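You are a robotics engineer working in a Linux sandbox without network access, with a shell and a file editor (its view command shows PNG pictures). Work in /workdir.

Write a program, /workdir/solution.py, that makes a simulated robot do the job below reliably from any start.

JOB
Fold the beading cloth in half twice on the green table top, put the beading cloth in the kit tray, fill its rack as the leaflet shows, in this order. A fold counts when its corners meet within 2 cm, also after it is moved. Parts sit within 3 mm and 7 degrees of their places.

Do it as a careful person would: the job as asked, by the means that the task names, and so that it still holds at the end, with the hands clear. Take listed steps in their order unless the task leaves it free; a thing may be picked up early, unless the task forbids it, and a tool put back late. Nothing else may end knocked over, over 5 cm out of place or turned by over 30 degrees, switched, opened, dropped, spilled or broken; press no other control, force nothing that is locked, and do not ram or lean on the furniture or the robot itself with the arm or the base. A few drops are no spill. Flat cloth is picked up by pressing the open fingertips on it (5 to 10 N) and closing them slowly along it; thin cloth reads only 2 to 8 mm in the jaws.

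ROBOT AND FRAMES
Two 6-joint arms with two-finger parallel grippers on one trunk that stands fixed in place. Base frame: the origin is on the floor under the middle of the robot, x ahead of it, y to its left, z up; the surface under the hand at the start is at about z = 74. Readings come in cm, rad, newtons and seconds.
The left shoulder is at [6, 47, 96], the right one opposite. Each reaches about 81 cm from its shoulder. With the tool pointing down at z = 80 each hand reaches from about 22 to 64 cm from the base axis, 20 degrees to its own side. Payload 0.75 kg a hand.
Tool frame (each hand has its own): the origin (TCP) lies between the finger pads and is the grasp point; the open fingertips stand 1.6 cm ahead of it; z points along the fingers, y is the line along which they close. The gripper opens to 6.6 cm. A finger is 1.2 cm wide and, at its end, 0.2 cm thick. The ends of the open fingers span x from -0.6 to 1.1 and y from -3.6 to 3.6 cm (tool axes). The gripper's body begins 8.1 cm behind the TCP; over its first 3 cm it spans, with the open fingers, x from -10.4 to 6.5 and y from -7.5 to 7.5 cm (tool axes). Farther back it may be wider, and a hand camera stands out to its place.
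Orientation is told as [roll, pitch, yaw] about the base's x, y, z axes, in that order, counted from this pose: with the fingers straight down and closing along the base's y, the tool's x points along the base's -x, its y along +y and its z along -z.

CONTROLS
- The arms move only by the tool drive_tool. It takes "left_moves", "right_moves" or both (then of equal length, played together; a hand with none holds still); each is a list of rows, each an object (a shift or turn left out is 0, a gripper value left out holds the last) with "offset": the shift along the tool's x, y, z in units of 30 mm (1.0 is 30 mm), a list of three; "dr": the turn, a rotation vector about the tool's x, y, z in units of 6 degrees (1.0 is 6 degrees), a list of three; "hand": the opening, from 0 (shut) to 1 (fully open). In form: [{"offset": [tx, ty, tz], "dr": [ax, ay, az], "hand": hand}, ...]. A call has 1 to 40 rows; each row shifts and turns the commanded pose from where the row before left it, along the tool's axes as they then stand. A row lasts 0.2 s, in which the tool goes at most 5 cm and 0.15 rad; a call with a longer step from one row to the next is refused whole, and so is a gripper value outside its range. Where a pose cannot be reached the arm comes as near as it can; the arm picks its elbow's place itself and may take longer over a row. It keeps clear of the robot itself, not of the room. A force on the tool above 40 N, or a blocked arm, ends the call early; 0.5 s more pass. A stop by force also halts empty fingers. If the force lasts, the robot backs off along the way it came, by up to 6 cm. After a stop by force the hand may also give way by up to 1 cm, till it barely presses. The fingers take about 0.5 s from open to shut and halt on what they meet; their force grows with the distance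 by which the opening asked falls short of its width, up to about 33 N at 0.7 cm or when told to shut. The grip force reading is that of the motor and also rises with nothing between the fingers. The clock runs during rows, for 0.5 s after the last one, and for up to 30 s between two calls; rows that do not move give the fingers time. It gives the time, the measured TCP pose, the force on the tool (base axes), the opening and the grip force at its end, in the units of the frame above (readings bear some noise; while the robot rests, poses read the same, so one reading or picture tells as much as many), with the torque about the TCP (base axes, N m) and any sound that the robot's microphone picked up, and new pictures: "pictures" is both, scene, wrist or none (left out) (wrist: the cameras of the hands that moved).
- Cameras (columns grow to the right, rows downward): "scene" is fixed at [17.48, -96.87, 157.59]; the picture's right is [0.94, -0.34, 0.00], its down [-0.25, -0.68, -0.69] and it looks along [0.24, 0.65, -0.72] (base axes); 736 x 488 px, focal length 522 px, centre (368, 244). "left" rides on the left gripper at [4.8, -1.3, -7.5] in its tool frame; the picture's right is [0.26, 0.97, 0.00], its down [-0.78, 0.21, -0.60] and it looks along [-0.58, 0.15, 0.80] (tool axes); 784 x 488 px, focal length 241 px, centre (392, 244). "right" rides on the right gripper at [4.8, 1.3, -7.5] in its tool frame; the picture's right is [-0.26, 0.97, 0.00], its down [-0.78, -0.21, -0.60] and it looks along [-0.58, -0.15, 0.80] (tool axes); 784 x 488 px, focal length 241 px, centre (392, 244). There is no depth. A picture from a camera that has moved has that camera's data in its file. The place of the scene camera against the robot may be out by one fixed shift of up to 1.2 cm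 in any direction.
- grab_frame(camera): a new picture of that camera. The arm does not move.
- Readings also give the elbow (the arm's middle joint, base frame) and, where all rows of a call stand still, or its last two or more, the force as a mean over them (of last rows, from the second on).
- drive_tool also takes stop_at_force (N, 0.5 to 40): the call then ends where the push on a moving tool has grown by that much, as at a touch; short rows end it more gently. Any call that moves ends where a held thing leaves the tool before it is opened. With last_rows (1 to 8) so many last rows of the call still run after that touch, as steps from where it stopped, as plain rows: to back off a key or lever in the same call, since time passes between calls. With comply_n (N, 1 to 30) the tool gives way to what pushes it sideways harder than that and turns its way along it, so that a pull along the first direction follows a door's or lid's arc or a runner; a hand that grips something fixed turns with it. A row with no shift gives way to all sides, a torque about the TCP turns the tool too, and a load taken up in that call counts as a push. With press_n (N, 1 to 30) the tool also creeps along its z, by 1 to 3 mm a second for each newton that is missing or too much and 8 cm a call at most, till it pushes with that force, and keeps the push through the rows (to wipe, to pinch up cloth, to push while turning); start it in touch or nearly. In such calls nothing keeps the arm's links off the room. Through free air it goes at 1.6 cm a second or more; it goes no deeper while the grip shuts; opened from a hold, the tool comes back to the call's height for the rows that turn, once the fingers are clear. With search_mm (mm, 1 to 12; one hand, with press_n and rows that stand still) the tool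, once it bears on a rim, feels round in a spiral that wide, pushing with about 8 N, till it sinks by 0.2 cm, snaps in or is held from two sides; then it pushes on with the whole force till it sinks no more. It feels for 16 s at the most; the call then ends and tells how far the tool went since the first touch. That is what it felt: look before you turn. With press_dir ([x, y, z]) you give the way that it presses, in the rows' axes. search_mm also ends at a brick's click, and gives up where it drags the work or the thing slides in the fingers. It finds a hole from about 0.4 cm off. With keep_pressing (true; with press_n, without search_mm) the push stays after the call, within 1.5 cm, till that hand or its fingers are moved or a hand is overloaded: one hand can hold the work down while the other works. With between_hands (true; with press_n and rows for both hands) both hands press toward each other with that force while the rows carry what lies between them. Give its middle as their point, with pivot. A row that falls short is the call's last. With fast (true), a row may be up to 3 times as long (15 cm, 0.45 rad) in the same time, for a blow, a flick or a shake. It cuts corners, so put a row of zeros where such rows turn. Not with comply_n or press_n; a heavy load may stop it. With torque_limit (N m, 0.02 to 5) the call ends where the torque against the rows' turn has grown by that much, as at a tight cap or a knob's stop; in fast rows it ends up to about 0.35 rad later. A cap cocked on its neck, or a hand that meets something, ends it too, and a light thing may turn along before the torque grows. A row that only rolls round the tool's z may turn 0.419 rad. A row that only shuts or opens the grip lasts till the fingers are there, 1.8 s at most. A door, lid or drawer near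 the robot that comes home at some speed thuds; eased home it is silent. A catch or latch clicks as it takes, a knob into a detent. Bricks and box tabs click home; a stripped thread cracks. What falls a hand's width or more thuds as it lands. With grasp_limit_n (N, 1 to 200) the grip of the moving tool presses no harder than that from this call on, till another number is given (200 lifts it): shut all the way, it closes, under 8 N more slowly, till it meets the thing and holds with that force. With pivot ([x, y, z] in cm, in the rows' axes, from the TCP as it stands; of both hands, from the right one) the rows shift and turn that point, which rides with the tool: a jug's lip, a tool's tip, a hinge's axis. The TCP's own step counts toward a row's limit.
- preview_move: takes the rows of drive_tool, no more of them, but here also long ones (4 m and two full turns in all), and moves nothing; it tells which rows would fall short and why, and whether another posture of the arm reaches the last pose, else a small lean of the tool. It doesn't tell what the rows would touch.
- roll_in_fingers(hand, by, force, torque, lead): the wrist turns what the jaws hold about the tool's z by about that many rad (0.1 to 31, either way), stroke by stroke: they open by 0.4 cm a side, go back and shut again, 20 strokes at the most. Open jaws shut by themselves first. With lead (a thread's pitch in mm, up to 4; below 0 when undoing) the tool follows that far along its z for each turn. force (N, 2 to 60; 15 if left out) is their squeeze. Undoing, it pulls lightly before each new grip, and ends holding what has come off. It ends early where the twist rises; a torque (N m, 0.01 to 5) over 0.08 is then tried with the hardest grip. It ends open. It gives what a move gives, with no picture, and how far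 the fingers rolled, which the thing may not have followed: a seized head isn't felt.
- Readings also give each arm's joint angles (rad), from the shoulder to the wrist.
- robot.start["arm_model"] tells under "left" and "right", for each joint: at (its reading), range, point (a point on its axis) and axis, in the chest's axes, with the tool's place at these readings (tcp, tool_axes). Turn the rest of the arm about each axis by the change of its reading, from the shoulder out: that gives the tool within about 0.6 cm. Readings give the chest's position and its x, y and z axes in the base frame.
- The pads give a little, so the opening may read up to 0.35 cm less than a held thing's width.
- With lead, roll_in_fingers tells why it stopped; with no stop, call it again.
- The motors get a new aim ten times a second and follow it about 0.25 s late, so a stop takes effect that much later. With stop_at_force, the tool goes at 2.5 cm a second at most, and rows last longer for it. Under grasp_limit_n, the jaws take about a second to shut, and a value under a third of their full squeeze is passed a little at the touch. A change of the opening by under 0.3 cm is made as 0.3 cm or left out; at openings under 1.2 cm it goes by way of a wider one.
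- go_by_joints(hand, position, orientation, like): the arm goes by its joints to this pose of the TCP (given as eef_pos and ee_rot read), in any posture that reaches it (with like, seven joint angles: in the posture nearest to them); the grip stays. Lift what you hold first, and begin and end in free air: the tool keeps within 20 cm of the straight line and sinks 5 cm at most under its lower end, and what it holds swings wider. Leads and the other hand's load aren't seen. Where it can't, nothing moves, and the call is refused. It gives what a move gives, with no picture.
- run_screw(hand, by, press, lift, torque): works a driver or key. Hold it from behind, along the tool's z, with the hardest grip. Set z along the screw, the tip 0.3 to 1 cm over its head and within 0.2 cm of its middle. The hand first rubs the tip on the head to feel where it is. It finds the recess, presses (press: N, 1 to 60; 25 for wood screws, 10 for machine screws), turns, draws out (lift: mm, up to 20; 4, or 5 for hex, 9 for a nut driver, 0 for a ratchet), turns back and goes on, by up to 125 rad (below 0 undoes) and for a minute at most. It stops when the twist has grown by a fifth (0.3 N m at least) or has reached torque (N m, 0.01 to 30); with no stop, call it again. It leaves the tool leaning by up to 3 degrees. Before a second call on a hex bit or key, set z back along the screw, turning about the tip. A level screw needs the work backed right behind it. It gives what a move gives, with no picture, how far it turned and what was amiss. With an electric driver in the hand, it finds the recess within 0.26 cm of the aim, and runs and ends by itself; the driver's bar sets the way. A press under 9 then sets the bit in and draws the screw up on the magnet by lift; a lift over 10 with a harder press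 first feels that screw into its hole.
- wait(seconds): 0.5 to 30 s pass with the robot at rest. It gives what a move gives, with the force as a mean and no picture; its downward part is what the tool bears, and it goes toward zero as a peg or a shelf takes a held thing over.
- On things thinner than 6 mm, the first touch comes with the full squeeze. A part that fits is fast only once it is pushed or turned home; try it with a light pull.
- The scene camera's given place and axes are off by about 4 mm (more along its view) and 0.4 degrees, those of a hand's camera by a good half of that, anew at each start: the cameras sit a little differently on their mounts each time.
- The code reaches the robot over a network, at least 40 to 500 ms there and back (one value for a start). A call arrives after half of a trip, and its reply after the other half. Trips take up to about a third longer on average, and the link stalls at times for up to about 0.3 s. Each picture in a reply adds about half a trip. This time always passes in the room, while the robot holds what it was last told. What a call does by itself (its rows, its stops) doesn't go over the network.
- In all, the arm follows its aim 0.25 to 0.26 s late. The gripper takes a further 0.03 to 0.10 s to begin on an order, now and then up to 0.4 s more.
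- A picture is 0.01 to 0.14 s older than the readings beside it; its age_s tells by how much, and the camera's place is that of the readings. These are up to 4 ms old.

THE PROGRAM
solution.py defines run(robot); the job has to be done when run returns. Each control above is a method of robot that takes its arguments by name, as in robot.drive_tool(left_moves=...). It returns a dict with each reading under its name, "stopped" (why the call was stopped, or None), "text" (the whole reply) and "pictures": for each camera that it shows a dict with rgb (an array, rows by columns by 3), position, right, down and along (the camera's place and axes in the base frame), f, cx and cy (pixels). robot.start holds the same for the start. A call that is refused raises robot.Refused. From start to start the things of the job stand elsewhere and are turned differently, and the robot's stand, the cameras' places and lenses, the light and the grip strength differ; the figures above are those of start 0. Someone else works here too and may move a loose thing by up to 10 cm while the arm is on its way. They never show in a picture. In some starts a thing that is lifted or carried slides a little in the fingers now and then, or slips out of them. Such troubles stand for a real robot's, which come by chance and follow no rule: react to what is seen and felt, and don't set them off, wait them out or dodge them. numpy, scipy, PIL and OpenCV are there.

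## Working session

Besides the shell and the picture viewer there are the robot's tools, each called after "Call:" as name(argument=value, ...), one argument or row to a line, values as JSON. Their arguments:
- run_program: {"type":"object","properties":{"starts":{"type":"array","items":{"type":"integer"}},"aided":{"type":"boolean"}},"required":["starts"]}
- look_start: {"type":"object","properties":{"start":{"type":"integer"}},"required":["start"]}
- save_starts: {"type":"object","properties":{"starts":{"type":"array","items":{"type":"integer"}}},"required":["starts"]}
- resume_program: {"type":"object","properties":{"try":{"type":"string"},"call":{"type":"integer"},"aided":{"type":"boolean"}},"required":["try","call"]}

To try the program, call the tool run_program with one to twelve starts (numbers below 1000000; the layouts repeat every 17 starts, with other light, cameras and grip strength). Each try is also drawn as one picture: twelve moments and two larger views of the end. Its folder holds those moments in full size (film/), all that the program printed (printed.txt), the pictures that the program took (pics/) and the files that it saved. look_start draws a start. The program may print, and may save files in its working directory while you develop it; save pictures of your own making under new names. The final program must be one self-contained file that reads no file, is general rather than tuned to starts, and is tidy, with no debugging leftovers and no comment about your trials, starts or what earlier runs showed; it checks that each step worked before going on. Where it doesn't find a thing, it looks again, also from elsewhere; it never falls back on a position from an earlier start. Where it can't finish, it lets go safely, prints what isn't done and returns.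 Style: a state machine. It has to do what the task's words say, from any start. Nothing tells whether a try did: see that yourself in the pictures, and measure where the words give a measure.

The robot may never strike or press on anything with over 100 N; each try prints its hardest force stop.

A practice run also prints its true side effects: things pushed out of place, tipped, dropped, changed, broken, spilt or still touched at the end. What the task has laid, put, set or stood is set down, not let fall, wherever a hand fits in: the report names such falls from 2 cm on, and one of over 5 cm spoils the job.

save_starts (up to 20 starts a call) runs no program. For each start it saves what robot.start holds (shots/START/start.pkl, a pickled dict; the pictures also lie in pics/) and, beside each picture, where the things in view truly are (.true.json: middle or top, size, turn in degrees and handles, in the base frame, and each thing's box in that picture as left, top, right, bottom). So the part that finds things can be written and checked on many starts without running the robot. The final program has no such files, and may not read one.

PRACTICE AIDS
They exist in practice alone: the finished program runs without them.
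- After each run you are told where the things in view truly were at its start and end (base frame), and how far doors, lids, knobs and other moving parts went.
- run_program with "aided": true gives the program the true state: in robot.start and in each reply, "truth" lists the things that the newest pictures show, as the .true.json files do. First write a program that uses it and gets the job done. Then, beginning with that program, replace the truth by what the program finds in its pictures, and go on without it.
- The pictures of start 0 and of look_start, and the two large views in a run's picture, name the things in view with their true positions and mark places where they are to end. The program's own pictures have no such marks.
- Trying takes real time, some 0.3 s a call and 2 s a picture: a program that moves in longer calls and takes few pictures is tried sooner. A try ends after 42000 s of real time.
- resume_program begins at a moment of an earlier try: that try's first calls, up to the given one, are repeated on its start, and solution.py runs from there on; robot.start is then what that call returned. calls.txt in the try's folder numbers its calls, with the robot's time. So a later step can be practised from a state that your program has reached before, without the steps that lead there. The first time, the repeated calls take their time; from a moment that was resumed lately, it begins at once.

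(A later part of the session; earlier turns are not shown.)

```bash
cd /workdir && cat src/d_rig.py dev/exp.py dev/load.py e1.py; cat mont.py tab.py; nproc; free -g
```

```text
# ------------------------------------------------------------------- motion

class Rig:
    """Both arms, moved in true poses, and their calibrated cameras."""

    def __init__(self, robot):
        self.robot, self.reply, self.world = robot, robot.start, World()
        self.green = {side: (-0.085, -0.2) for side in SIDES}
        self.calls = 0  #DBG
        self.truth = robot.start.get("truth")  #DBG

    def reading(self, side):
        R = Rotation.from_euler("xyz", self.reply[side + "_ee_rot"]).as_matrix() @ POINTING_DOWN
        return np.array(self.reply[side + "_eef_pos"]), R

    def pose(self, side):
        return self.world.true_pose(side, *self.reading(side))

    def opening(self, side):
        return self.reply[side + "_opening"]

    def drive(self, rows, **options):
        """Play each side's rows; returns why the arms stopped early, or None."""
        count = max(len(r) for r in rows.values())
        for first in range(0, count, 40):
            chunk = {side + "_moves": (r + [{}] * (count - len(r)))[first:first + 40] for side, r in rows.items()}
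            last = first + 40 >= count
            self.reply = self.robot.drive_tool(**chunk, **{k: v for k, v in options.items() if last or k != "pictures"})
            self.calls += 1  #DBG
            self.truth = self.reply.get("truth") or self.truth  #DBG
            dbg(f"  [{self.calls}] t{self.reply['t']} n{count}", *[f"{s[0]} {self.pose(s)[0]} F{self.reply[s + '_wrist_force']} o{self.opening(s)} g{self.reply[s + '_gripper_force']}" for s in rows], options or "", self.reply["stopped"] or "")  #DBG
            if self.reply["stopped"]:
                break
        return self.reply["stopped"]

    def rows(self, ways, step=3.5, jaw=None):
        """Rows that take the hands together through their lists of true poses.

        A pose may have the jaws' opening as a third item; jaw sets it at once.
        """
        rows = {side: [] for side in ways}
        now = {side: self.reading(side) for side in ways}
        width = {side: self.opening(side) for side in ways}
        for stage in zip(*ways.values()):
            goals = {side: self.world.read_pose(side, *pose[:2]) for side, pose in zip(ways, stage)}
            legs = {side: (p - now[side][0], now[side][1].T @ turn_between(now[side][1], R)) for side, (p, R) in goals.items()}
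            count = int(max(np.ceil(max(norm(d) / step, norm(w) / min(0.14, 0.05 * step), 1)) for d, w in legs.values()))
            for (side, (d, w)), pose in zip(legs.items(), stage):
                for i in range(count):
                    R = now[side][1] @ turn(w * i / count)
                    row = {"offset": (R.T @ d / count / 3).tolist(), "dr": (np.degrees(w) / count / 6).tolist()}
                    if len(pose) > 2:
                        row["hand"] = float(np.clip(np.interp(i + 1, [0, count], [width[side], pose[2]]) / JAW, 0, 1))
                    elif jaw is not None:
                        row["hand"] = float(np.clip(jaw / JAW, 0, 1))
                    rows[side].append(row)
                width[side] = pose[2] if len(pose) > 2 else width[side]
            now = goals
        return rows

    def move(self, ways, step=3.5, jaw=None, **options):
        return self.drive(self.rows(ways, step, jaw), **options)

    def go(self, side, p, R=None, **options):
        return self.move({side: [(np.asarray(p, float), self.pose(side)[1] if R is None else R)]}, **options)

    def jaws(self, sides, width, rows=2, **options):
        return self.drive({side: [{"hand": float(np.clip(width / JAW, 0, 1))}] * rows for side in sides}, **options)

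    def retake(self, side, shift, twist, rise=1.0):
        """Rows that back every joint off and come down again, shifted and turned.

        Friction then holds each joint back as it did before, so that even a
        very small correction is followed.
        """
        p, R = self.reading(side)
        axes, places = arm_joints(side, p, R)
        J = np.vstack([np.cross(axes, p - places).T, axes.T])
        back = np.linalg.lstsq(J, np.r_[UP * rise, 0, 0, 0], rcond=1e-3)[0]
        back[[1, 2, 4]] = np.where(back[[1, 2, 4]] < 0, -1, 1) * np.maximum(abs(back[[1, 2, 4]]), 0.018)
        back[[0, 3, 5]] = 0.018, -0.03, 0.03
        d, w = np.split(J @ back, 2)
        away = {"offset": (R.T @ (d + shift) / 3).tolist(), "dr": (np.degrees(R.T @ (w + twist)) / 6).tolist()}
        R = turn(w + twist) @ R
        home = {"offset": (R.T @ -d / 6).tolist(), "dr": (np.degrees(R.T @ -w) / 12).tolist()}
        return [away, {}, home, home]

    def settle(self, goals, within=0.15, tries=3, rise=1.0):
        """Correct the hands until they stand at their true poses; returns whether they do."""
        for attempt in range(tries + 1):
            off = {side: (p - self.pose(side)[0], turn_between(self.pose(side)[1], R)) for side, (p, R) in goals.items()}
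            off = {side: (d, w) for side, (d, w) in off.items() if norm(d) > within or norm(w) > within / 12}
            dbg("     settle", {s[0]: (d, np.degrees(w)) for s, (d, w) in off.items()})  #DBG
            if not off or attempt == tries:
                return not off
            if max(max(norm(d), 30 * norm(w)) for d, w in off.values()) > 2.0:
                self.move({side: [goals[side]] for side in off}, step=2.0)
            else:
                self.drive({side: self.retake(side, d, w, rise) for side, (d, w) in off.items()})

    def view(self, side, learn=True):
        """The hand's picture in the last reply, with the fingers masked and the pose fitted."""
        view = View(self.reply["pictures"][side], self.green[side])
        self.green[side] = view.green
        view.centre, view.axes = self.world.mount[side]
        for sign in (1, -1):
            for hull in FINGER_HULLS:
                outline = np.round(view.pixel(place_finger(hull, self.opening(side), sign))).astype(np.int32)
                cv2.fillConvexPoly(view.blind, cv2.convexHull(outline), 1)
        view.blind = cv2.dilate(view.blind, np.ones((5, 5), np.uint8))
        view.tool = self.pose(side)
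        view.centre, view.axes = self.world.camera(side, *view.tool)
        if self.world.table_found:
            self.world.locate(side, view, *self.reading(side), learn=learn)
            dbg("     view", side, getattr(view, "fit", [0] * 3)[:3], view.rack_fit, view.surprise[:3], np.degrees(view.surprise[3:6]))  #DBG
        pickle.dump(dict(side=side, pic=self.reply["pictures"][side], centre=view.centre, axes=view.axes, tool=view.tool, blind=np.packbits(view.blind), opening=self.opening(side), reading=self.reading(side), truth=self.truth, world=self.world.__dict__), open(f"v{self.calls:03d}_{side}.pkl", "wb"))  #DBG
        return view

    def look(self, *sides, learn=True):
        """Fresh pictures from hands at rest."""
        for _ in range(3):
            self.drive({side: [{}] for side in sides}, pictures="wrist")
            if all(side in self.reply["pictures"] for side in sides):
                return [self.view(side, learn) for side in sides]
        raise Trouble("a hand camera gives no picture")

def boot(robot):
    rig=Rig(robot); W=rig.world; r0=robot.start
    shots={h:[(View(r0['pictures'][h]),rig.opening(h))] for h in SIDES}
    for h in SIDES: W.mount[h]=mounted_camera(h,fit_mount(h,shots[h]))
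    W.find_table([View(r0['pictures']['scene'])]+[rig.view(h) for h in SIDES])
    vs=[rig.view(h) for h in SIDES]
    rig.move({h:[(np.array([38,22*SIGN[h],96.]),attitude(-0.3*SIGN[h]))] for h in SIDES}); vs+=rig.look(*SIDES)
    W.set_tray(W.search_tray(vs))
    rig.move({h:[(np.array([34,12*SIGN[h],88.]),attitude(-0.5*SIGN[h]))] for h in SIDES}); vs+=rig.look(*SIDES)
    dbg('table',W.table,'tray',W.tray)
    return rig
def keep(rig): pickle.dump(rig.world.__dict__,open('/workdir/world.pkl','wb'))
def again(robot):
    rig=Rig(robot); rig.world.__dict__.update(pickle.load(open('/workdir/world.pkl','rb'))); return rig
def corners(rig,tag=''):
    t=[t for t in rig.truth if t['name']=='beading cloth'][0]; dbg(tag,'TRUE',t['own_corners'],t['top_z'],t['lies_open']); return np.array(t['own_corners'])
def snap(rig,tag='',sides=SIDES):
    rig.drive({h:[{}] for h in sides},pictures='both'); return corners(rig,tag)
import glob,sys,os
src=''.join(open(f).read() for f in sorted(glob.glob('/workdir/src/*.py')))
exec(compile(src,'all','exec'),globals())
def dbg(*a):
    if VERB: print(*a)
VERB=False
def readpose(r,h): return np.array(r[h+'_eef_pos']),Rotation.from_euler('xyz',r[h+'_ee_rot']).as_matrix()@POINTING_DOWN
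def mkview(W,r,h):
    v=View(r['pictures'][h]); v.centre,v.axes=W.mount[h]
    for sg in(1,-1):
        for hull in FINGER_HULLS: cv2.fillConvexPoly(v.blind,cv2.convexHull(np.round(v.pixel(place_finger(hull,r[h+'_opening'],sg))).astype(np.int32)),1)
    v.blind=cv2.dilate(v.blind,np.ones((5,5),np.uint8))
    v.tool=W.true_pose(h,*readpose(r,h)); v.centre,v.axes=W.camera(h,*v.tool)
    return v
def draw(v):
    im=v.rgb.astype(np.uint8).copy(); im[v.blind>0,2]=120
    if hasattr(v,'fit'):
        for u in v.fit[3]: cv2.circle(im,tuple(np.round(u).astype(int).tolist()),1,(255,0,255),-1)
        for u in v.fit[4]: cv2.circle(im,tuple(np.round(u).astype(int).tolist()),2,(255,0,0),-1)
    return im
def sheet(ims,cols,sc,out='/workdir/v/a.png'):
    ims=[cv2.resize(i,None,fx=sc,fy=sc,interpolation=cv2.INTER_AREA if sc<1 else cv2.INTER_CUBIC) for i in ims]
    ims+=[ims[0]*0]*(-len(ims)%cols)
    cv2.imwrite(out,np.vstack([np.hstack(ims[i:i+cols]) for i in range(0,len(ims),cols)])[...,::-1])
def run(robot):
    rig=boot(robot); keep(rig); c=corners(rig)
    ex=unit(c[3]-c[0]); ey=np.cross(UP,ex); yaw=heading(ex)
    op=4.5; inset=1.5
    # far corners -> near
    G={}
    for h,k in (('left',3),('right',2)):
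        s=SIGN[h]; tip=at_height(c[k]-ex*inset-s*ey*(op/2+1.0),TABLE_Z+0.2)
        for lean in np.radians(np.arange(0,50,2)):
            R=attitude(yaw,lean,yaw); p=tip-R[:,2]*TIP
            if stretch(h,p,R)<57.5: break
        dbg(h,'lean',np.degrees(lean)); G[h]=(p,R)
    rig.move({h:[(p+UP*9,R),(p+UP*1.5,R)] for h,(p,R) in G.items()},jaw=op)
    rig.settle({h:(p+UP*1.2,R) for h,(p,R) in G.items()})
    for h in SIDES:
        p,R=G[h]; dn=(R.T@-UP).tolist()
        rig.drive({h:[{}]*6},press_n=6,press_dir=dn,pictures='wrist')
        n=10
        rows=[{'hand':op*(1-(i+1)/n)/JAW,'offset':[0,-SIGN[h]*op/2/n/3,0]} for i in range(n)]+[{}]*2
        rig.drive({h:rows},press_n=6,press_dir=dn,pictures='wrist')
    c1=snap(rig,'pinched')
    P={h:rig.pose(h) for h in SIDES}
    L=32.3-2*inset
    def arc(t,h):
        p,R=P[h]; a=np.pi*t
        return p-ex*L/2*(1-np.cos(a))+UP*(11*np.sin(a)+1.5*t),attitude(yaw,np.arccos(-R[2,2])*(1-t),yaw)
    rig.move({h:[arc(t,h) for t in np.linspace(0.05,0.5,10)] for h in SIDES},step=2.5); snap(rig,'top')
    rig.move({h:[arc(t,h) for t in np.linspace(0.55,1,10)] for h in SIDES},step=2.5); snap(rig,'down')
    rig.jaws(SIDES,op); snap(rig,'open')
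    rig.move({h:[(rig.pose(h)[0]+UP*12-ex*2,rig.pose(h)[1])] for h in SIDES},jaw=JAW); snap(rig,'up')
import sys
from PIL import Image, ImageDraw
# mont.py out cols scale files...
out,cols,sc=sys.argv[1],int(sys.argv[2]),float(sys.argv[3]); fs=sys.argv[4:]
ims=[Image.open(f).convert('RGB') for f in fs]
w=int(max(i.width for i in ims)*sc); h=int(max(i.height for i in ims)*sc)
M=Image.new('RGB',(w*cols,h*((len(ims)+cols-1)//cols)))
for k,(i,f) in enumerate(zip(ims,fs)):
    i=i.resize((int(i.width*sc),int(i.height*sc)),Image.LANCZOS)
    d=ImageDraw.Draw(i); t='/'.join(f.split('/')[-3:]).replace('pics/','').replace('film/','')[-34:]; d.rectangle((0,0,6*len(t)+4,12),fill=(0,0,0)); d.text((2,0),t,fill=(255,255,0))
    M.paste(i,((k%cols)*w,(k//cols)*h))
M.save(out)
import json,pickle,sys,numpy as np
for s in sys.argv[1:]:
    d=pickle.load(open(f'shots/{s}/start.pkl','rb'))
    th={}
    for c in ('scene','left','right'):
        for t in json.load(open(f'shots/{s}/pics/000_{c}.true.json'))['things']:
            th[(t['name'],tuple(t.get('centre',t.get('top'))))]=t
    print('==',s,'L',d['left_eef_pos'],d['left_ee_rot'],'R',d['right_eef_pos'],d['right_ee_rot'],'chest',d['chest position'],'cam',d['pictures']['scene']['position'],d['pictures']['scene']['f'],d['pictures']['scene']['rgb'].shape,d['pictures']['left']['f'],d['pictures']['left']['rgb'].shape)
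    parts=[]
    for (n,c),t in th.items():
        if n=='beading cloth': 
            k=np.array(t['corners']); print('  cloth',c,t['corners'],np.round(np.linalg.norm(k-np.roll(k,1,0),axis=1),1))
        elif n in('green table top','kit tray'): print('  ',n,c,t['size'],t['yaw'])
        else: parts.append(f"{n[:6]}{c[:2]}")
    print('  ',' '.join(parts))
2
               total        used        free      shared  buff/cache   available
Mem:               3           0           3           0           0           3
Swap:              0           0           0
```

```bash
cd /workdir && cat src/a_base.py; ls runs runs/006_start0 runs/006_start0/pics | head -80; cat runs/006_start0/printed.txt | head -40
```

```text
"""Fold the beading cloth twice, lay it in the kit tray and fill the tray's rack.

The arms' readings are several degrees off, so each hand calibrates itself on
the edges of the table and the tray, and every grasp and insertion is guided
by the hand's own camera.  Lengths are in cm and in the base frame.
"""
import cv2
import numpy as np
from scipy.optimize import least_squares
from scipy.spatial.transform import Rotation
import pickle  #DBG
np.set_printoptions(precision=2, suppress=True, linewidth=170)  #DBG
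def dbg(*a):  #DBG
    with open("log.txt", "a") as f:  #DBG
        print(*a, file=f)  #DBG

# ---------------------------------------------------------------- the robot

SIDES = ("left", "right")
SIGN = {"left": 1.0, "right": -1.0}
UP = np.array([0.0, 0.0, 1.0])
POINTING_DOWN = np.diag([-1.0, 1.0, -1.0])
UPPER_ARM, FOREARM, HAND = 30.58, 30.0, 19.97
JAW = 6.6  # widest opening
TIP = 1.65  # fingertips ahead of the TCP

# The right hand's camera in its tool frame; the left one is its mirror image.
CAMERA_AT = np.array([4.76, 1.27, -7.52])
CAMERA_AXES = np.array([[-0.2555, 0.9668, 0.0], [-0.7756, -0.205, -0.597], [-0.5772, -0.1525, 0.8022]]).T

# The +y finger of a shut hand: its straight edges, and two hulls that cover it.
FINGER_EDGES = np.array([[[0.764, 0.063, 1.730], [1.310, 1.359, -1.068]],
                         [[-0.189, 0.012, 1.559], [-2.084, 0.532, -3.722]]])
FINGER_HULLS = (np.array([[0.76, 0.06, 1.75], [-0.19, 0.0, 1.58], [1.9, 2.5, -3.9], [-2.55, 0.6, -5.7],
                          [-2.0, 0.9, -6.0], [1.9, 0.6, -4.5], [-1.9, 2.4, -3.9]]),
                np.array([[2.3, 2.9, -4.2], [2.4, 1.9, -4.25], [2.95, 2.2, -5.07], [2.86, 2.5, -5.3],
                          [2.6, 2.65, -5.7], [2.1, 2.65, -7.0], [-2.0, 0.9, -6.0], [-2.0, 0.9, -9.0],
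                          [-2.0, 2.9, -4.2]]))

# --------------------------------------------------------------- the things

TABLE_Z = 74.0
TABLE_HALF = np.array([30.0, 60.0])

# The tray's frame starts at the middle of the rack's outer edge, x into the tray.
TRAY_LENGTH, TRAY_HALF, RACK_DEPTH = 32.0, 12.0, 8.0
RACK_Z, RIM_Z, TRAY_FLOOR_Z = TABLE_Z + 2.5, TABLE_Z + 2.1, TABLE_Z + 0.5
RACK_X = 3.52
HOLES = {"red tube": (9.91, 1.25), "green tube": (6.02, 1.25), "blue tube": (2.14, 1.25),
         "needle case": (-1.55, 0.83), "wax": (-9.49, 1.79)}  # y and radius
#PARTS


class Trouble(Exception):
    """A step did not work out and the job cannot go on."""


# ----------------------------------------------------------------- geometry

def norm(v):
    return np.linalg.norm(v, axis=-1)


def unit(v):
    v = np.asarray(v, float)
    return v / np.maximum(norm(v), 1e-9)[..., None]


def turn(vector):
    return Rotation.from_rotvec(vector).as_matrix()


def turn_between(a, b):
    """Rotation vector, in the outer frame, that takes orientation a to b."""
    return Rotation.from_matrix(b @ a.T).as_rotvec()


def heading(v):
    return float(np.arctan2(v[1], v[0]))


def toward(angle):
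    return np.array([np.cos(angle), np.sin(angle), 0.0])


def wrap(angle, period=2 * np.pi):
    return (angle + period / 2) % period - period / 2


def at_height(p, z):
    return np.array([p[0], p[1], z], float)


def attitude(yaw, lean=0.0, lean_to=0.0):
    """Tool axes with this yaw, the fingers leaning from straight down toward heading lean_to."""
    return turn(np.cross(toward(lean_to), UP) * lean) @ turn(UP * yaw) @ POINTING_DOWN


def circle(centre, radius, axis=UP, count=24):
    """Points and tangents of a circle that runs anticlockwise about its axis."""
    u = unit(np.cross([0.31, 0.95, 0.02], axis))
    v = np.cross(axis, u)
    a = np.linspace(0, 2 * np.pi, count, endpoint=False)[:, None]
    return centre + radius * (np.cos(a) * u + np.sin(a) * v), np.cos(a) * v - np.sin(a) * u


def segment(a, b, count):
    """Points and tangents along a straight edge."""
    a, b = np.asarray(a, float), np.asarray(b, float)
    t = (np.arange(count)[:, None] + 0.5) / count
    return a + t * (b - a), np.tile(unit(b - a), (count, 1))


def from_frame(frame, points):
    """Points given in a frame (x, y, yaw) on the table, as seen in the base frame."""
    return np.asarray(points, float) @ turn(UP * frame[2]).T + [frame[0], frame[1], 0.0]


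def into_frame(frame, points):
    return (np.asarray(points, float) - [frame[0], frame[1], 0.0]) @ turn(UP * frame[2])


def shoulder(side):
    return np.array([6.0, 47.0 * SIGN[side], 96.0])


def stretch(side, p, R):
    """Distance from shoulder to wrist that this tool pose needs."""
    return float(norm(p - R[:, 2] * HAND - shoulder(side)))


def arm_joints(side, p, R):
    """Axes and places of the six joints for a tool pose."""
    base, wrist = shoulder(side), p - R[:, 2] * HAND
    across = unit(np.cross(UP, wrist - base))
    span = min(stretch(side, p, R), UPPER_ARM + FOREARM - 0.01)
    rise = np.arccos((UPPER_ARM ** 2 + span ** 2 - FOREARM ** 2) / (2 * UPPER_ARM * span))
    elbow = base + UPPER_ARM * turn(-across * rise) @ unit(wrist - base)
    forearm = unit(wrist - elbow)
    axes = [UP, across, across, forearm, unit(np.cross(forearm, R[:, 2])), R[:, 2]]
    return np.array(axes), np.array([base, base, elbow, wrist, wrist, wrist])


def project(points, centre, axes, lens):
    q = (np.asarray(points, float) - centre) @ axes
    return q[..., :2] / np.maximum(q[..., 2:], 0.3) * lens[0] + lens[1:]


def robust_fit(misfit, x, mean, precision, scale, rounds=4):
    """Gauss-Newton on misfit(x) with Cauchy weights and a Gaussian prior.

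    Returns x and the information that the misfits alone hold about it.
    """
    information = np.zeros_like(precision)
    for _ in range(rounds):
        e = misfit(x)
        J = np.array([misfit(x + d) - e for d in np.eye(len(x)) * 1e-5]).T / 1e-5
        w = 1.0 / (scale ** 2 + e ** 2)
        information = J.T @ (J * w[:, None])
        x = x - np.linalg.solve(information + precision, J.T @ (e * w) + precision @ (x - mean))
    return x, information

runs:
002_start0
003_start0
004_start0
005_start0
005_start12
005_start6
006_start0

runs/006_start0:
calls.txt
film
film.png
log.txt
pics
printed.txt
solution.py
v000_left.pkl
v000_right.pkl
v002_left.pkl
v002_right.pkl
v004_left.pkl
v004_right.pkl

runs/006_start0/pics:
000_left.json
000_left.png
000_right.json
000_right.png
000_scene.json
000_scene.png
002_left.json
002_left.png
002_right.json
002_right.png
005_left.json
005_left.png
005_right.json
005_right.png
011_left.json
011_left.png
012_left.json
012_left.png
014_right.json
014_right.png
015_right.json
015_right.png
017_left.json
017_left.png
017_right.json
017_right.png
017_scene.json
017_scene.png
019_left.json
019_left.png
019_right.json
019_right.png
019_scene.json
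019_scene.png
021_left.json
021_left.png
021_right.json
021_right.png
021_scene.json
021_scene.png
023_left.json
023_left.png
023_right.json
023_right.png
023_scene.json
023_scene.png
025_left.json
025_left.png
025_right.json
025_right.png
025_scene.json
025_scene.png
```

```bash
cd /workdir && python3 tab.py $(seq 0 16) | cut -c1-260 | grep -v '^==' ; cat shots/0/pics/000_scene.true.json | head -c 2500
```

```text
  cloth (44.0, -3.5, 74.1) [[58.0, 14.2, 74.1], [25.8, 11.6, 74.1], [28.9, -20.6, 74.1], [61.1, -18.0, 74.1]] [32.3 32.3 32.3 32.3]
   green table top (54.5, -2.0, 74.0) [119.0, 59.0] -90.0
   kit tray (50.0, -35.5, 74.5) [22.6, 22.6] -90.0
   kit tray (46.0, -35.5, 77.5) [24.0, 32.0, 7.1] -90.0
   sample(43.9, 29.5) sample(60.3, 28.6) sample(33.1, 22.4) needle(43.4, 19.3) thread(27.0, 18.9) thread(48.9, 23.3) beeswa(55.8, 21.7)
  cloth (43.1, -0.8, 74.1) [[57.5, 16.5, 74.1], [25.3, 14.8, 74.1], [27.6, -17.5, 74.1], [59.9, -15.7, 74.1]] [32.3 32.2 32.4 32.4]
   green table top (54.5, -2.0, 74.0) [119.0, 59.0] -90.0
   kit tray (50.0, -35.5, 74.5) [22.6, 22.6] -90.0
   kit tray (46.0, -35.5, 77.5) [24.0, 32.0, 7.1] -90.0
   sample(45.4, 28.0) sample(46.6, 37.7) sample(60.1, 34.9) needle(29.8, 27.4) thread(39.8, 34.6) thread(30.2, 40.5) beeswa(35.4, 22.7)
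  cloth (38.9, 1.9, 74.1) [[54.1, 18.6, 74.1], [21.8, 18.2, 74.1], [22.9, -14.2, 74.1], [55.2, -13.7, 74.1]] [32.3 32.3 32.4 32.3]
   green table top (49.5, 3.0, 74.0) [119.0, 59.0] -90.0
   kit tray (45.0, -30.5, 74.5) [22.6, 22.6] -90.0
   kit tray (41.0, -30.5, 77.5) [24.0, 32.0, 7.1] -90.0
   sample(32.9, 26.0) sample(52.4, 30.8) sample(32.3, 40.4) needle(37.2, 35.8) thread(37.5, 29.0) thread(44.9, 41.6) beeswa(36.6, 55.4)
  cloth (45.4, -3.2, 74.1) [[58.8, 14.9, 74.1], [26.7, 11.4, 74.1], [30.9, -20.7, 74.1], [63.0, -17.2, 74.1]] [32.4 32.3 32.4 32.3]
   green table top (54.5, -2.0, 74.0) [119.0, 59.0] -90.0
   kit tray (50.0, -35.5, 74.5) [22.6, 22.6] -90.0
   kit tray (46.0, -35.5, 77.5) [24.0, 32.0, 7.1] -90.0
   sample(42.2, 32.1) sample(35.0, 19.2) sample(40.8, 19.1) needle(33.6, 35.0) thread(35.0, 44.6) thread(48.4, 41.5) beeswa(30.6, 26.5)
  cloth (44.9, -0.8, 74.1) [[60.1, 15.9, 74.1], [27.8, 15.5, 74.1], [28.8, -16.8, 74.1], [61.1, -16.4, 74.1]] [32.3 32.3 32.3 32.3]
   green table top (54.5, -2.0, 74.0) [119.0, 59.0] -90.0
   kit tray (50.0, -35.5, 74.5) [22.6, 22.6] -90.0
   kit tray (46.0, -35.5, 77.5) [24.0, 32.0, 7.1] -90.0
   sample(32.6, 49.4) sample(34.0, 26.2) sample(37.0, 38.4) needle(47.4, 19.1) thread(37.8, 47.8) thread(43.0, 23.6) beeswa(56.9, 22.9)
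  cloth (44.7, -4.2, 74.1) [[60.5, 11.9, 74.1], [28.2, 12.7, 74.1], [28.1, -19.7, 74.1], [60.4, -20.3, 74.1]] [32.2 32.3 32.4 32.3]
   green table top (54.5, -2.0, 74.0) [119.0, 59.0] -90.0
   kit tray (50.0, -35.5, 74.5) [22.6, 22.6] -90.0
   kit tray (46.0, -35.5, 77.5) [24.0, 32.0, 7.1] -90.0
   sample(61.6, 25.1) sample(36.2, 20.5) sample(34.7, 45.3) needle(44.9, 35.3) thread(27.2, 17.8) thread(55.8, 37.7) beeswa(32.0, 28.9)
  cloth (49.6, 0.8, 74.1) [[64.5, 17.7, 74.1], [32.3, 16.8, 74.1], [33.8, -15.5, 74.1], [66.1, -14.5, 74.1]] [32.2 32.2 32.3 32.3]
   green table top (59.5, 3.0, 74.0) [119.0, 59.0] -90.0
   kit tray (55.0, -30.5, 74.5) [22.6, 22.6] -90.0
   kit tray (51.0, -30.5, 77.5) [24.0, 32.0, 7.1] -90.0
   sample(60.6, 35.7) sample(32.8, 32.9) sample(41.4, 51.8) needle(38.1, 35.2) thread(56.8, 44.3) thread(52.5, 27.3) beeswa(34.6, 40.2)
  cloth (46.6, -0.1, 74.1) [[60.9, 17.3, 74.1], [28.6, 15.4, 74.1], [31.2, -16.9, 74.1], [63.5, -14.9, 74.1]] [32.3 32.4 32.4 32.4]
   green table top (54.5, -2.0, 74.0) [119.0, 59.0] -90.0
   kit tray (50.0, -35.5, 74.5) [22.6, 22.6] -90.0
   sample(40.7, 50.4) sample(37.3, 21.2) sample(32.3, 37.8) needle(42.7, 29.5) thread(55.3, 24.5) thread(45.2, 18.4) beeswa(29.3, 24.5)
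  cloth (44.5, -3.1, 74.1) [[57.2, 15.5, 74.1], [25.3, 10.8, 74.1], [30.6, -21.1, 74.1], [62.6, -16.4, 74.1]] [32.4 32.2 32.3 32.3]
   green table top (54.5, -2.0, 74.0) [119.0, 59.0] -90.0
   kit tray (46.0, -35.5, 77.5) [24.0, 32.0, 7.1] -90.0
   sample(35.0, 50.1) sample(27.0, 29.7) sample(38.7, 22.6) needle(44.3, 35.8) thread(44.5, 44.1) thread(32.0, 31.2) beeswa(37.8, 35.9)
  cloth (45.6, -4.1, 74.1) [[60.8, 12.6, 74.1], [28.5, 12.1, 74.1], [29.6, -20.2, 74.1], [61.9, -19.6, 74.1]] [32.2 32.3 32.3 32.3]
   green table top (54.5, -2.0, 74.0) [119.0, 59.0] -90.0
   kit tray (50.0, -35.5, 74.5) [22.6, 22.6] -90.0
   kit tray (46.0, -35.5, 77.5) [24.0, 32.0, 7.1] -90.0
   sample(45.8, 21.4) sample(60.5, 28.2) sample(44.8, 40.4) needle(44.6, 35.2) thread(51.8, 51.7) thread(43.1, 28.7) beeswa(31.9, 41.1)
  cloth (51.6, 9.9, 74.1) [[65.9, 27.3, 74.1], [33.6, 25.4, 74.1], [36.2, -6.9, 74.1], [68.5, -4.9, 74.1]] [32.3 32.4 32.4 32.4]
   green table top (59.5, 8.0, 74.0) [119.0, 59.0] -90.0
   kit tray (55.0, -25.5, 74.5) [22.6, 22.6] -90.0
   kit tray (51.0, -25.5, 77.5) [24.0, 32.0, 7.1] -90.0
   sample(44.2, 35.5) sample(41.8, 28.5) sample(56.7, 31.7) needle(33.1, 35.3) thread(35.2, 27.9) thread(59.7, 55.6) beeswa(36.7, 45.4)
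  cloth (49.6, 0.0, 74.1) [[64.5, 16.9, 74.1], [32.2, 16.0, 74.1], [33.8, -16.3, 74.1], [66.1, -15.3, 74.1]] [32.2 32.3 32.3 32.3]
   green table top (59.5, -2.0, 74.0) [119.0, 59.0] -90.0
   kit tray (55.0, -35.5, 74.5) [22.6, 22.6] -90.0
   kit tray (51.0, -35.5, 77.5) [24.0, 32.0, 7.1] -90.0
   sample(58.2, 32.4) sample(47.4, 26.0) sample(41.1, 42.5) needle(42.4, 28.0) thread(36.5, 36.3) thread(63.4, 44.1) beeswa(38.1, 26.0)
  cloth (38.5, -6.9, 74.1) [[53.0, 10.3, 74.1], [20.7, 8.8, 74.1], [22.9, -23.5, 74.1], [55.2, -21.9, 74.1]] [32.3 32.3 32.4 32.3]
   green table top (49.5, -7.0, 74.0) [119.0, 59.0] -90.0
   kit tray (41.0, -40.5, 77.5) [24.0, 32.0, 7.1] -90.0
   sample(52.0, 35.1) sample(37.5, 31.7) sample(56.3, 22.1) needle(26.5, 13.1) thread(36.5, 18.6) thread(37.9, 14.0) beeswa(45.7, 24.8)
  cloth (46.6, 9.9, 74.1) [[60.9, 27.3, 74.1], [28.6, 25.4, 74.1], [31.2, -6.9, 74.1], [63.5, -4.9, 74.1]] [32.3 32.4 32.4 32.4]
   green table top (54.5, 8.0, 74.0) [119.0, 59.0] -90.0
   kit tray (50.0, -25.5, 74.5) [22.6, 22.6] -90.0
   kit tray (46.0, -25.5, 77.5) [24.0, 32.0, 7.1] -90.0
   sample(63.4, 32.3) sample(36.7, 34.4) sample(28.7, 40.2) needle(35.3, 43.7) thread(43.2, 38.9) beeswa(59.2, 39.1)
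  cloth (44.4, 4.0, 74.1) [[58.1, 21.9, 74.1], [26.0, 18.9, 74.1], [29.6, -13.3, 74.1], [61.8, -10.2, 74.1]] [32.3 32.2 32.4 32.3]
   green table top (54.5, 3.0, 74.0) [119.0, 59.0] -90.0
   kit tray (50.0, -30.5, 74.5) [22.6, 22.6] -90.0
   kit tray (46.0, -30.5, 77.5) [24.0, 32.0, 7.1] -90.0
   sample(50.7, 27.8) sample(29.4, 45.4) sample(34.8, 40.0) needle(32.0, 23.4) thread(44.7, 44.1) thread(50.5, 37.8) beeswa(37.8, 28.7)
  cloth (46.3, -4.5, 74.1) [[60.0, 13.4, 74.1], [27.9, 10.4, 74.1], [31.5, -21.8, 74.1], [63.7, -18.7, 74.1]] [32.3 32.2 32.4 32.3]
   green table top (54.5, -2.0, 74.0) [119.0, 59.0] -90.0
   kit tray (50.0, -35.5, 74.5) [22.6, 22.6] -90.0
   kit tray (46.0, -35.5, 77.5) [24.0, 32.0, 7.1] -90.0
   sample(50.8, 26.3) sample(30.0, 39.1) sample(56.5, 24.2) needle(45.8, 22.3) thread(60.4, 32.4) thread(49.6, 36.2) beeswa(39.6, 41.2)
  cloth (40.2, 5.6, 74.1) [[55.9, 21.8, 74.1], [23.6, 22.4, 74.1], [23.6, -9.9, 74.1], [55.9, -10.5, 74.1]] [32.3 32.3 32.3 32.3]
   green table top (49.5, 3.0, 74.0) [119.0, 59.0] -90.0
   kit tray (45.0, -30.5, 74.5) [22.6, 22.6] -90.0
   kit tray (41.0, -30.5, 77.5) [24.0, 32.0, 7.1] -90.0
   sample(30.8, 23.7) sample(32.5, 41.9) sample(29.0, 32.2) needle(26.1, 36.3) thread(46.3, 28.8) thread(49.0, 47.4) beeswa(37.5, 50.8)
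{"time_s": 0.0, "things": [{"name": "beading cloth", "centre": [44.0, -3.5, 74.1], "corners": [[58.0, 14.2, 74.1], [25.8, 11.6, 74.1], [28.9, -20.6, 74.1], [61.1, -18.0, 74.1]], "top_z": 74.3, "own_corners": [[25.8, 11.6, 74.1], [28.9, -20.6, 74.1], [61.1, -18.0, 74.1], [58.0, 14.2, 74.1]], "lies_open": 1.0, "box": [254, 147, 428, 262]}, {"name": "green table top", "top": [54.5, -2.0, 74.0], "size": [119.0, 59.0], "yaw": -90.0}, {"name": "kit tray", "top": [50.0, -35.5, 74.5], "size": [22.6, 22.6], "yaw": -90.0}, {"name": "sample tube", "centre": [43.9, 29.5, 77.2], "size": [2.5, 2.4, 6.4], "yaw": -24.0, "tilt": 0, "foot_top_z": [74.0, 80.4], "box": [298, 105, 308, 128]}, {"name": "sample tube", "centre": [60.3, 28.6, 77.2], "size": [2.5, 2.4, 6.4], "yaw": 61.0, "tilt": 0, "foot_top_z": [74.0, 80.4], "box": [355, 96, 364, 120]}, {"name": "sample tube", "centre": [33.1, 22.4, 77.2], "size": [2.5, 2.4, 6.4], "yaw": 148.0, "tilt": 0, "foot_top_z": [74.0, 80.4], "box": [265, 126, 277, 150]}, {"name": "needle case", "centre": [43.4, 19.3, 77.2], "size": [1.6, 1.5, 6.5], "yaw": -96.0, "tilt": 0, "foot_top_z": [74.0, 80.5], "box": [308, 125, 315, 148]}, {"name": "thread bobbin", "centre": [27.0, 18.9, 75.1], "size": [2.7, 2.7, 2.2], "yaw": 99.0, "tilt": 0, "foot_top_z": [74.0, 76.2], "box": [246, 150, 258, 163]}, {"name": "thread bobbin", "centre": [48.9, 23.3, 75.1], "size": [2.7, 2.7, 2.2], "yaw": 152.0, "tilt": 0, "foot_top_z": [74.0, 76.2], "box": [322, 126, 333, 138]}, {"name": "beeswax cake", "centre": [55.8, 21.7, 75.7], "size": [3.5, 3.3, 3.4], "yaw": -166.0, "tilt": 0, "foot_top_z": [74.0, 77.4], "box": [346, 120, 359, 137]}, {"name": "kit tray", "centre": [46.0, -35.5, 77.5], "size": [24.0, 32.0, 7.1], "yaw": -90.0, "tilt": 0, "foot_top_z": [74.0, 81.1], "box": [305,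 228, 496, 364]}]}
```

View /workdir/start0/pics/000_scene.png

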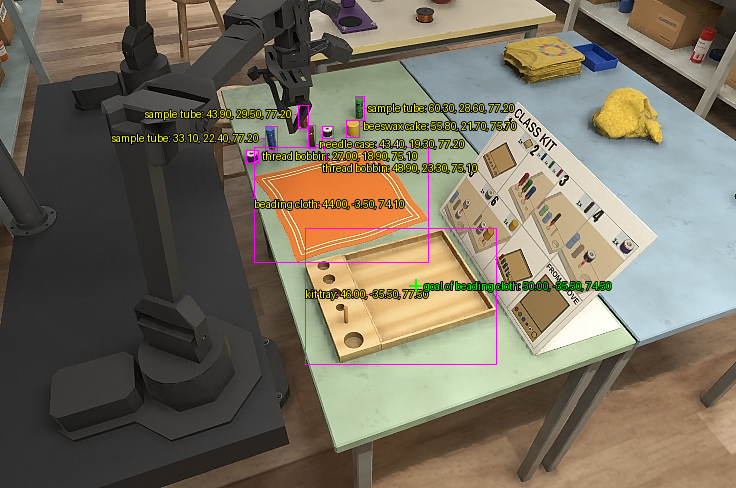

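```bash
cd /workdir && cut -c1-220 runs/006_start0/log.txt | tail -32; python3 mont.py v/a.png 2 1 runs/006_start0/pics/012_left.png runs/006_start0/pics/015_right.png runs/006_start0/pics/019_right.png runs/006_start0/pics/025_right.png
```

```text
     view left (54, 54, 80) 0 [-0.2   0.08  0.06] [-0.23 -0.17 -0.12]
     view right (84, 86, 99) 4 [-0.18 -0.13  0.1 ] [ 0.17  0.08 -0.11]
table [54.34 -2.47 -0.01] tray [ 29.52 -35.36  -0.02]
 TRUE [[25.8, 11.6, 74.1], [28.9, -20.6, 74.1], [61.1, -18.0, 74.1], [58.0, 14.2, 74.1]] 74.3 1.0
left lean 18.0
right lean 16.0
  [5] t9.9 n11 l [56.21  9.89 77.51] F[-0.5, -0.2, 2.5] o4.49 g0.0 r [ 59.38 -14.24  78.13] F[2.0, 0.6, 2.8] o4.49 g0.0  
     settle {'l': (array([ 0.05,  0.91, -0.54]), array([0.37, 0.04, 0.33])), 'r': (array([-0.49, -0.68, -1.14]), array([-0.7 ,  0.06, -0.09]))}
  [6] t11.4 n4 l [56.39 11.36 76.07] F[8.7, -5.8, -1.4] o4.49 g0.1 r [ 58.65 -14.92  76.21] F[-1.6, -0.2, 0.5] o4.49 g0.1  
     settle {'l': (array([-0.14, -0.56,  0.9 ]), array([-0.39, -0.5 , -0.39])), 'r': (array([0.24, 0.  , 0.78]), array([ 0.48, -0.31,  0.04]))}
  [7] t12.9 n4 l [55.94 10.97 76.58] F[0.3, -1.1, -1.7] o4.49 g0.2 r [ 58.44 -15.05  76.25] F[0.0, 0.7, -0.4] o4.49 g0.0  
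     settle {'l': (array([ 0.32, -0.17,  0.39]), array([-0.33, -0.61,  0.21])), 'r': (array([0.45, 0.13, 0.74]), array([ 0.46, -0.72,  0.24]))}
  [8] t14.5 n4 l [56.33 10.88 77.05] F[-4.9, 4.6, 0.1] o4.49 g0.0 r [ 58.91 -14.89  77.08] F[-10.1, -5.8, -0.2] o4.49 g0.2  
     settle {}
  [9] t16.4 n6 l [56.56 10.62 76.  ] F[-11.5, 9.5, 4.4] o4.49 g0.3 {'press_n': 6, 'press_dir': [0.3090169943749474, 4.858089344167172e-18, 0.9510565162951536], 'pictures': 'wrist'} 
  [10] t19.5 n12 l [57.64  8.89 75.91] F[-10.1, 10.4, 7.9] o0.0 g1.7 {'press_n': 6, 'press_dir': [0.3090169943749474, 4.858089344167172e-18, 0.9510565162951536], 'pictures': 'wrist'} 
  [11] t21.5 n6 r [ 59.2  -14.76  76.09] F[-13.3, -9.2, 3.8] o4.49 g0.1 {'press_n': 6, 'press_dir': [0.2756373558169991, -1.5105701860131036e-18, 0.961261695938319], 'pictures': 'wrist'} 
  [12] t24.7 n12 r [ 60.37 -13.45  76.05] F[-11.6, -10.0, 8.5] o0.22 g32.6 {'press_n': 6, 'press_dir': [0.2756373558169991, -1.5105701860131036e-18, 0.961261695938319], 'pictures': 'wrist'} 
  [13] t25.7 n1 l [57.59  8.78 75.89] F[-7.9, 7.2, 7.5] o0.0 g1.2 r [ 60.37 -13.43  76.05] F[-10.2, -10.0, 8.3] o0.22 g33.1 {'pictures': 'both'} 
pinched TRUE [[27.6, 11.2, 74.1], [30.8, -21.1, 74.1], [62.1, -15.0, 74.1], [59.4, 9.8, 74.1]] 76.5 0.94
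  [14] t28.7 n10 l [42.38  7.38 85.82] F[8.7, -9.2, -1.0] o0.0 g0.0 r [ 45.13 -14.14  86.04] F[8.8, 8.0, -2.7] o0.22 g33.1  
  [15] t29.6 n1 l [42.34  7.43 85.79] F[8.1, -10.0, -2.1] o0.0 g0.0 r [ 45.09 -14.17  85.98] F[8.9, 7.5, -2.0] o0.22 g33.2 {'pictures': 'both'} 
top TRUE [[27.4, 11.2, 74.1], [30.4, -21.0, 74.1], [46.3, -14.7, 82.5], [57.4, 3.8, 74.1]] 85.9 0.68
  [16] t32.6 n10 l [28.63  6.02 78.81] F[0.9, -1.6, 2.4] o0.0 g0.0 r [ 31.6  -15.61  78.68] F[1.2, 0.6, 2.0] o0.22 g32.8  
  [17] t33.5 n1 l [28.61  6.01 78.78] F[0.7, -1.0, 2.6] o0.0 g0.0 r [ 31.58 -15.63  78.64] F[1.2, 0.6, 2.3] o0.22 g33.1 {'pictures': 'both'} 
down TRUE [[27.6, 11.2, 74.1], [30.3, -21.1, 74.1], [32.4, -16.0, 75.1], [51.2, -3.9, 74.1]] 78.7 0.52
  [18] t35.3 n2 l [28.57  6.   78.7 ] F[0.0, -1.2, 2.8] o4.54 g0.0 r [ 31.49 -15.62  78.59] F[0.0, 0.5, 2.3] o4.47 g0.2  
  [19] t36.2 n1 l [28.56  6.02 78.69] F[0.6, -0.3, 2.3] o4.54 g0.0 r [ 31.48 -15.63  78.58] F[0.7, 1.2, 2.9] o4.47 g0.0 {'pictures': 'both'} 
open TRUE [[27.6, 11.2, 74.1], [30.3, -21.1, 74.1], [28.7, -18.9, 74.8], [51.0, -3.5, 74.1]] 77.3 0.53
  [20] t38.0 n4 l [26.7   6.49 89.21] F[1.1, 0.7, -3.6] o6.59 g0.1 r [ 29.31 -16.33  89.48] F[-0.3, -0.6, -3.8] o6.57 g0.1  
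  [21] t38.8 n1 l [26.68  6.51 89.26] F[1.0, 1.0, -4.1] o6.59 g0.1 r [ 29.31 -16.32  89.53] F[0.5, -0.4, -4.3] o6.57 g0.2 {'pictures': 'both'} 
up TRUE [[27.6, 11.2, 74.1], [30.3, -21.1, 74.1], [28.7, -18.9, 74.8], [51.0, -3.5, 74.1]] 77.3 0.53
```

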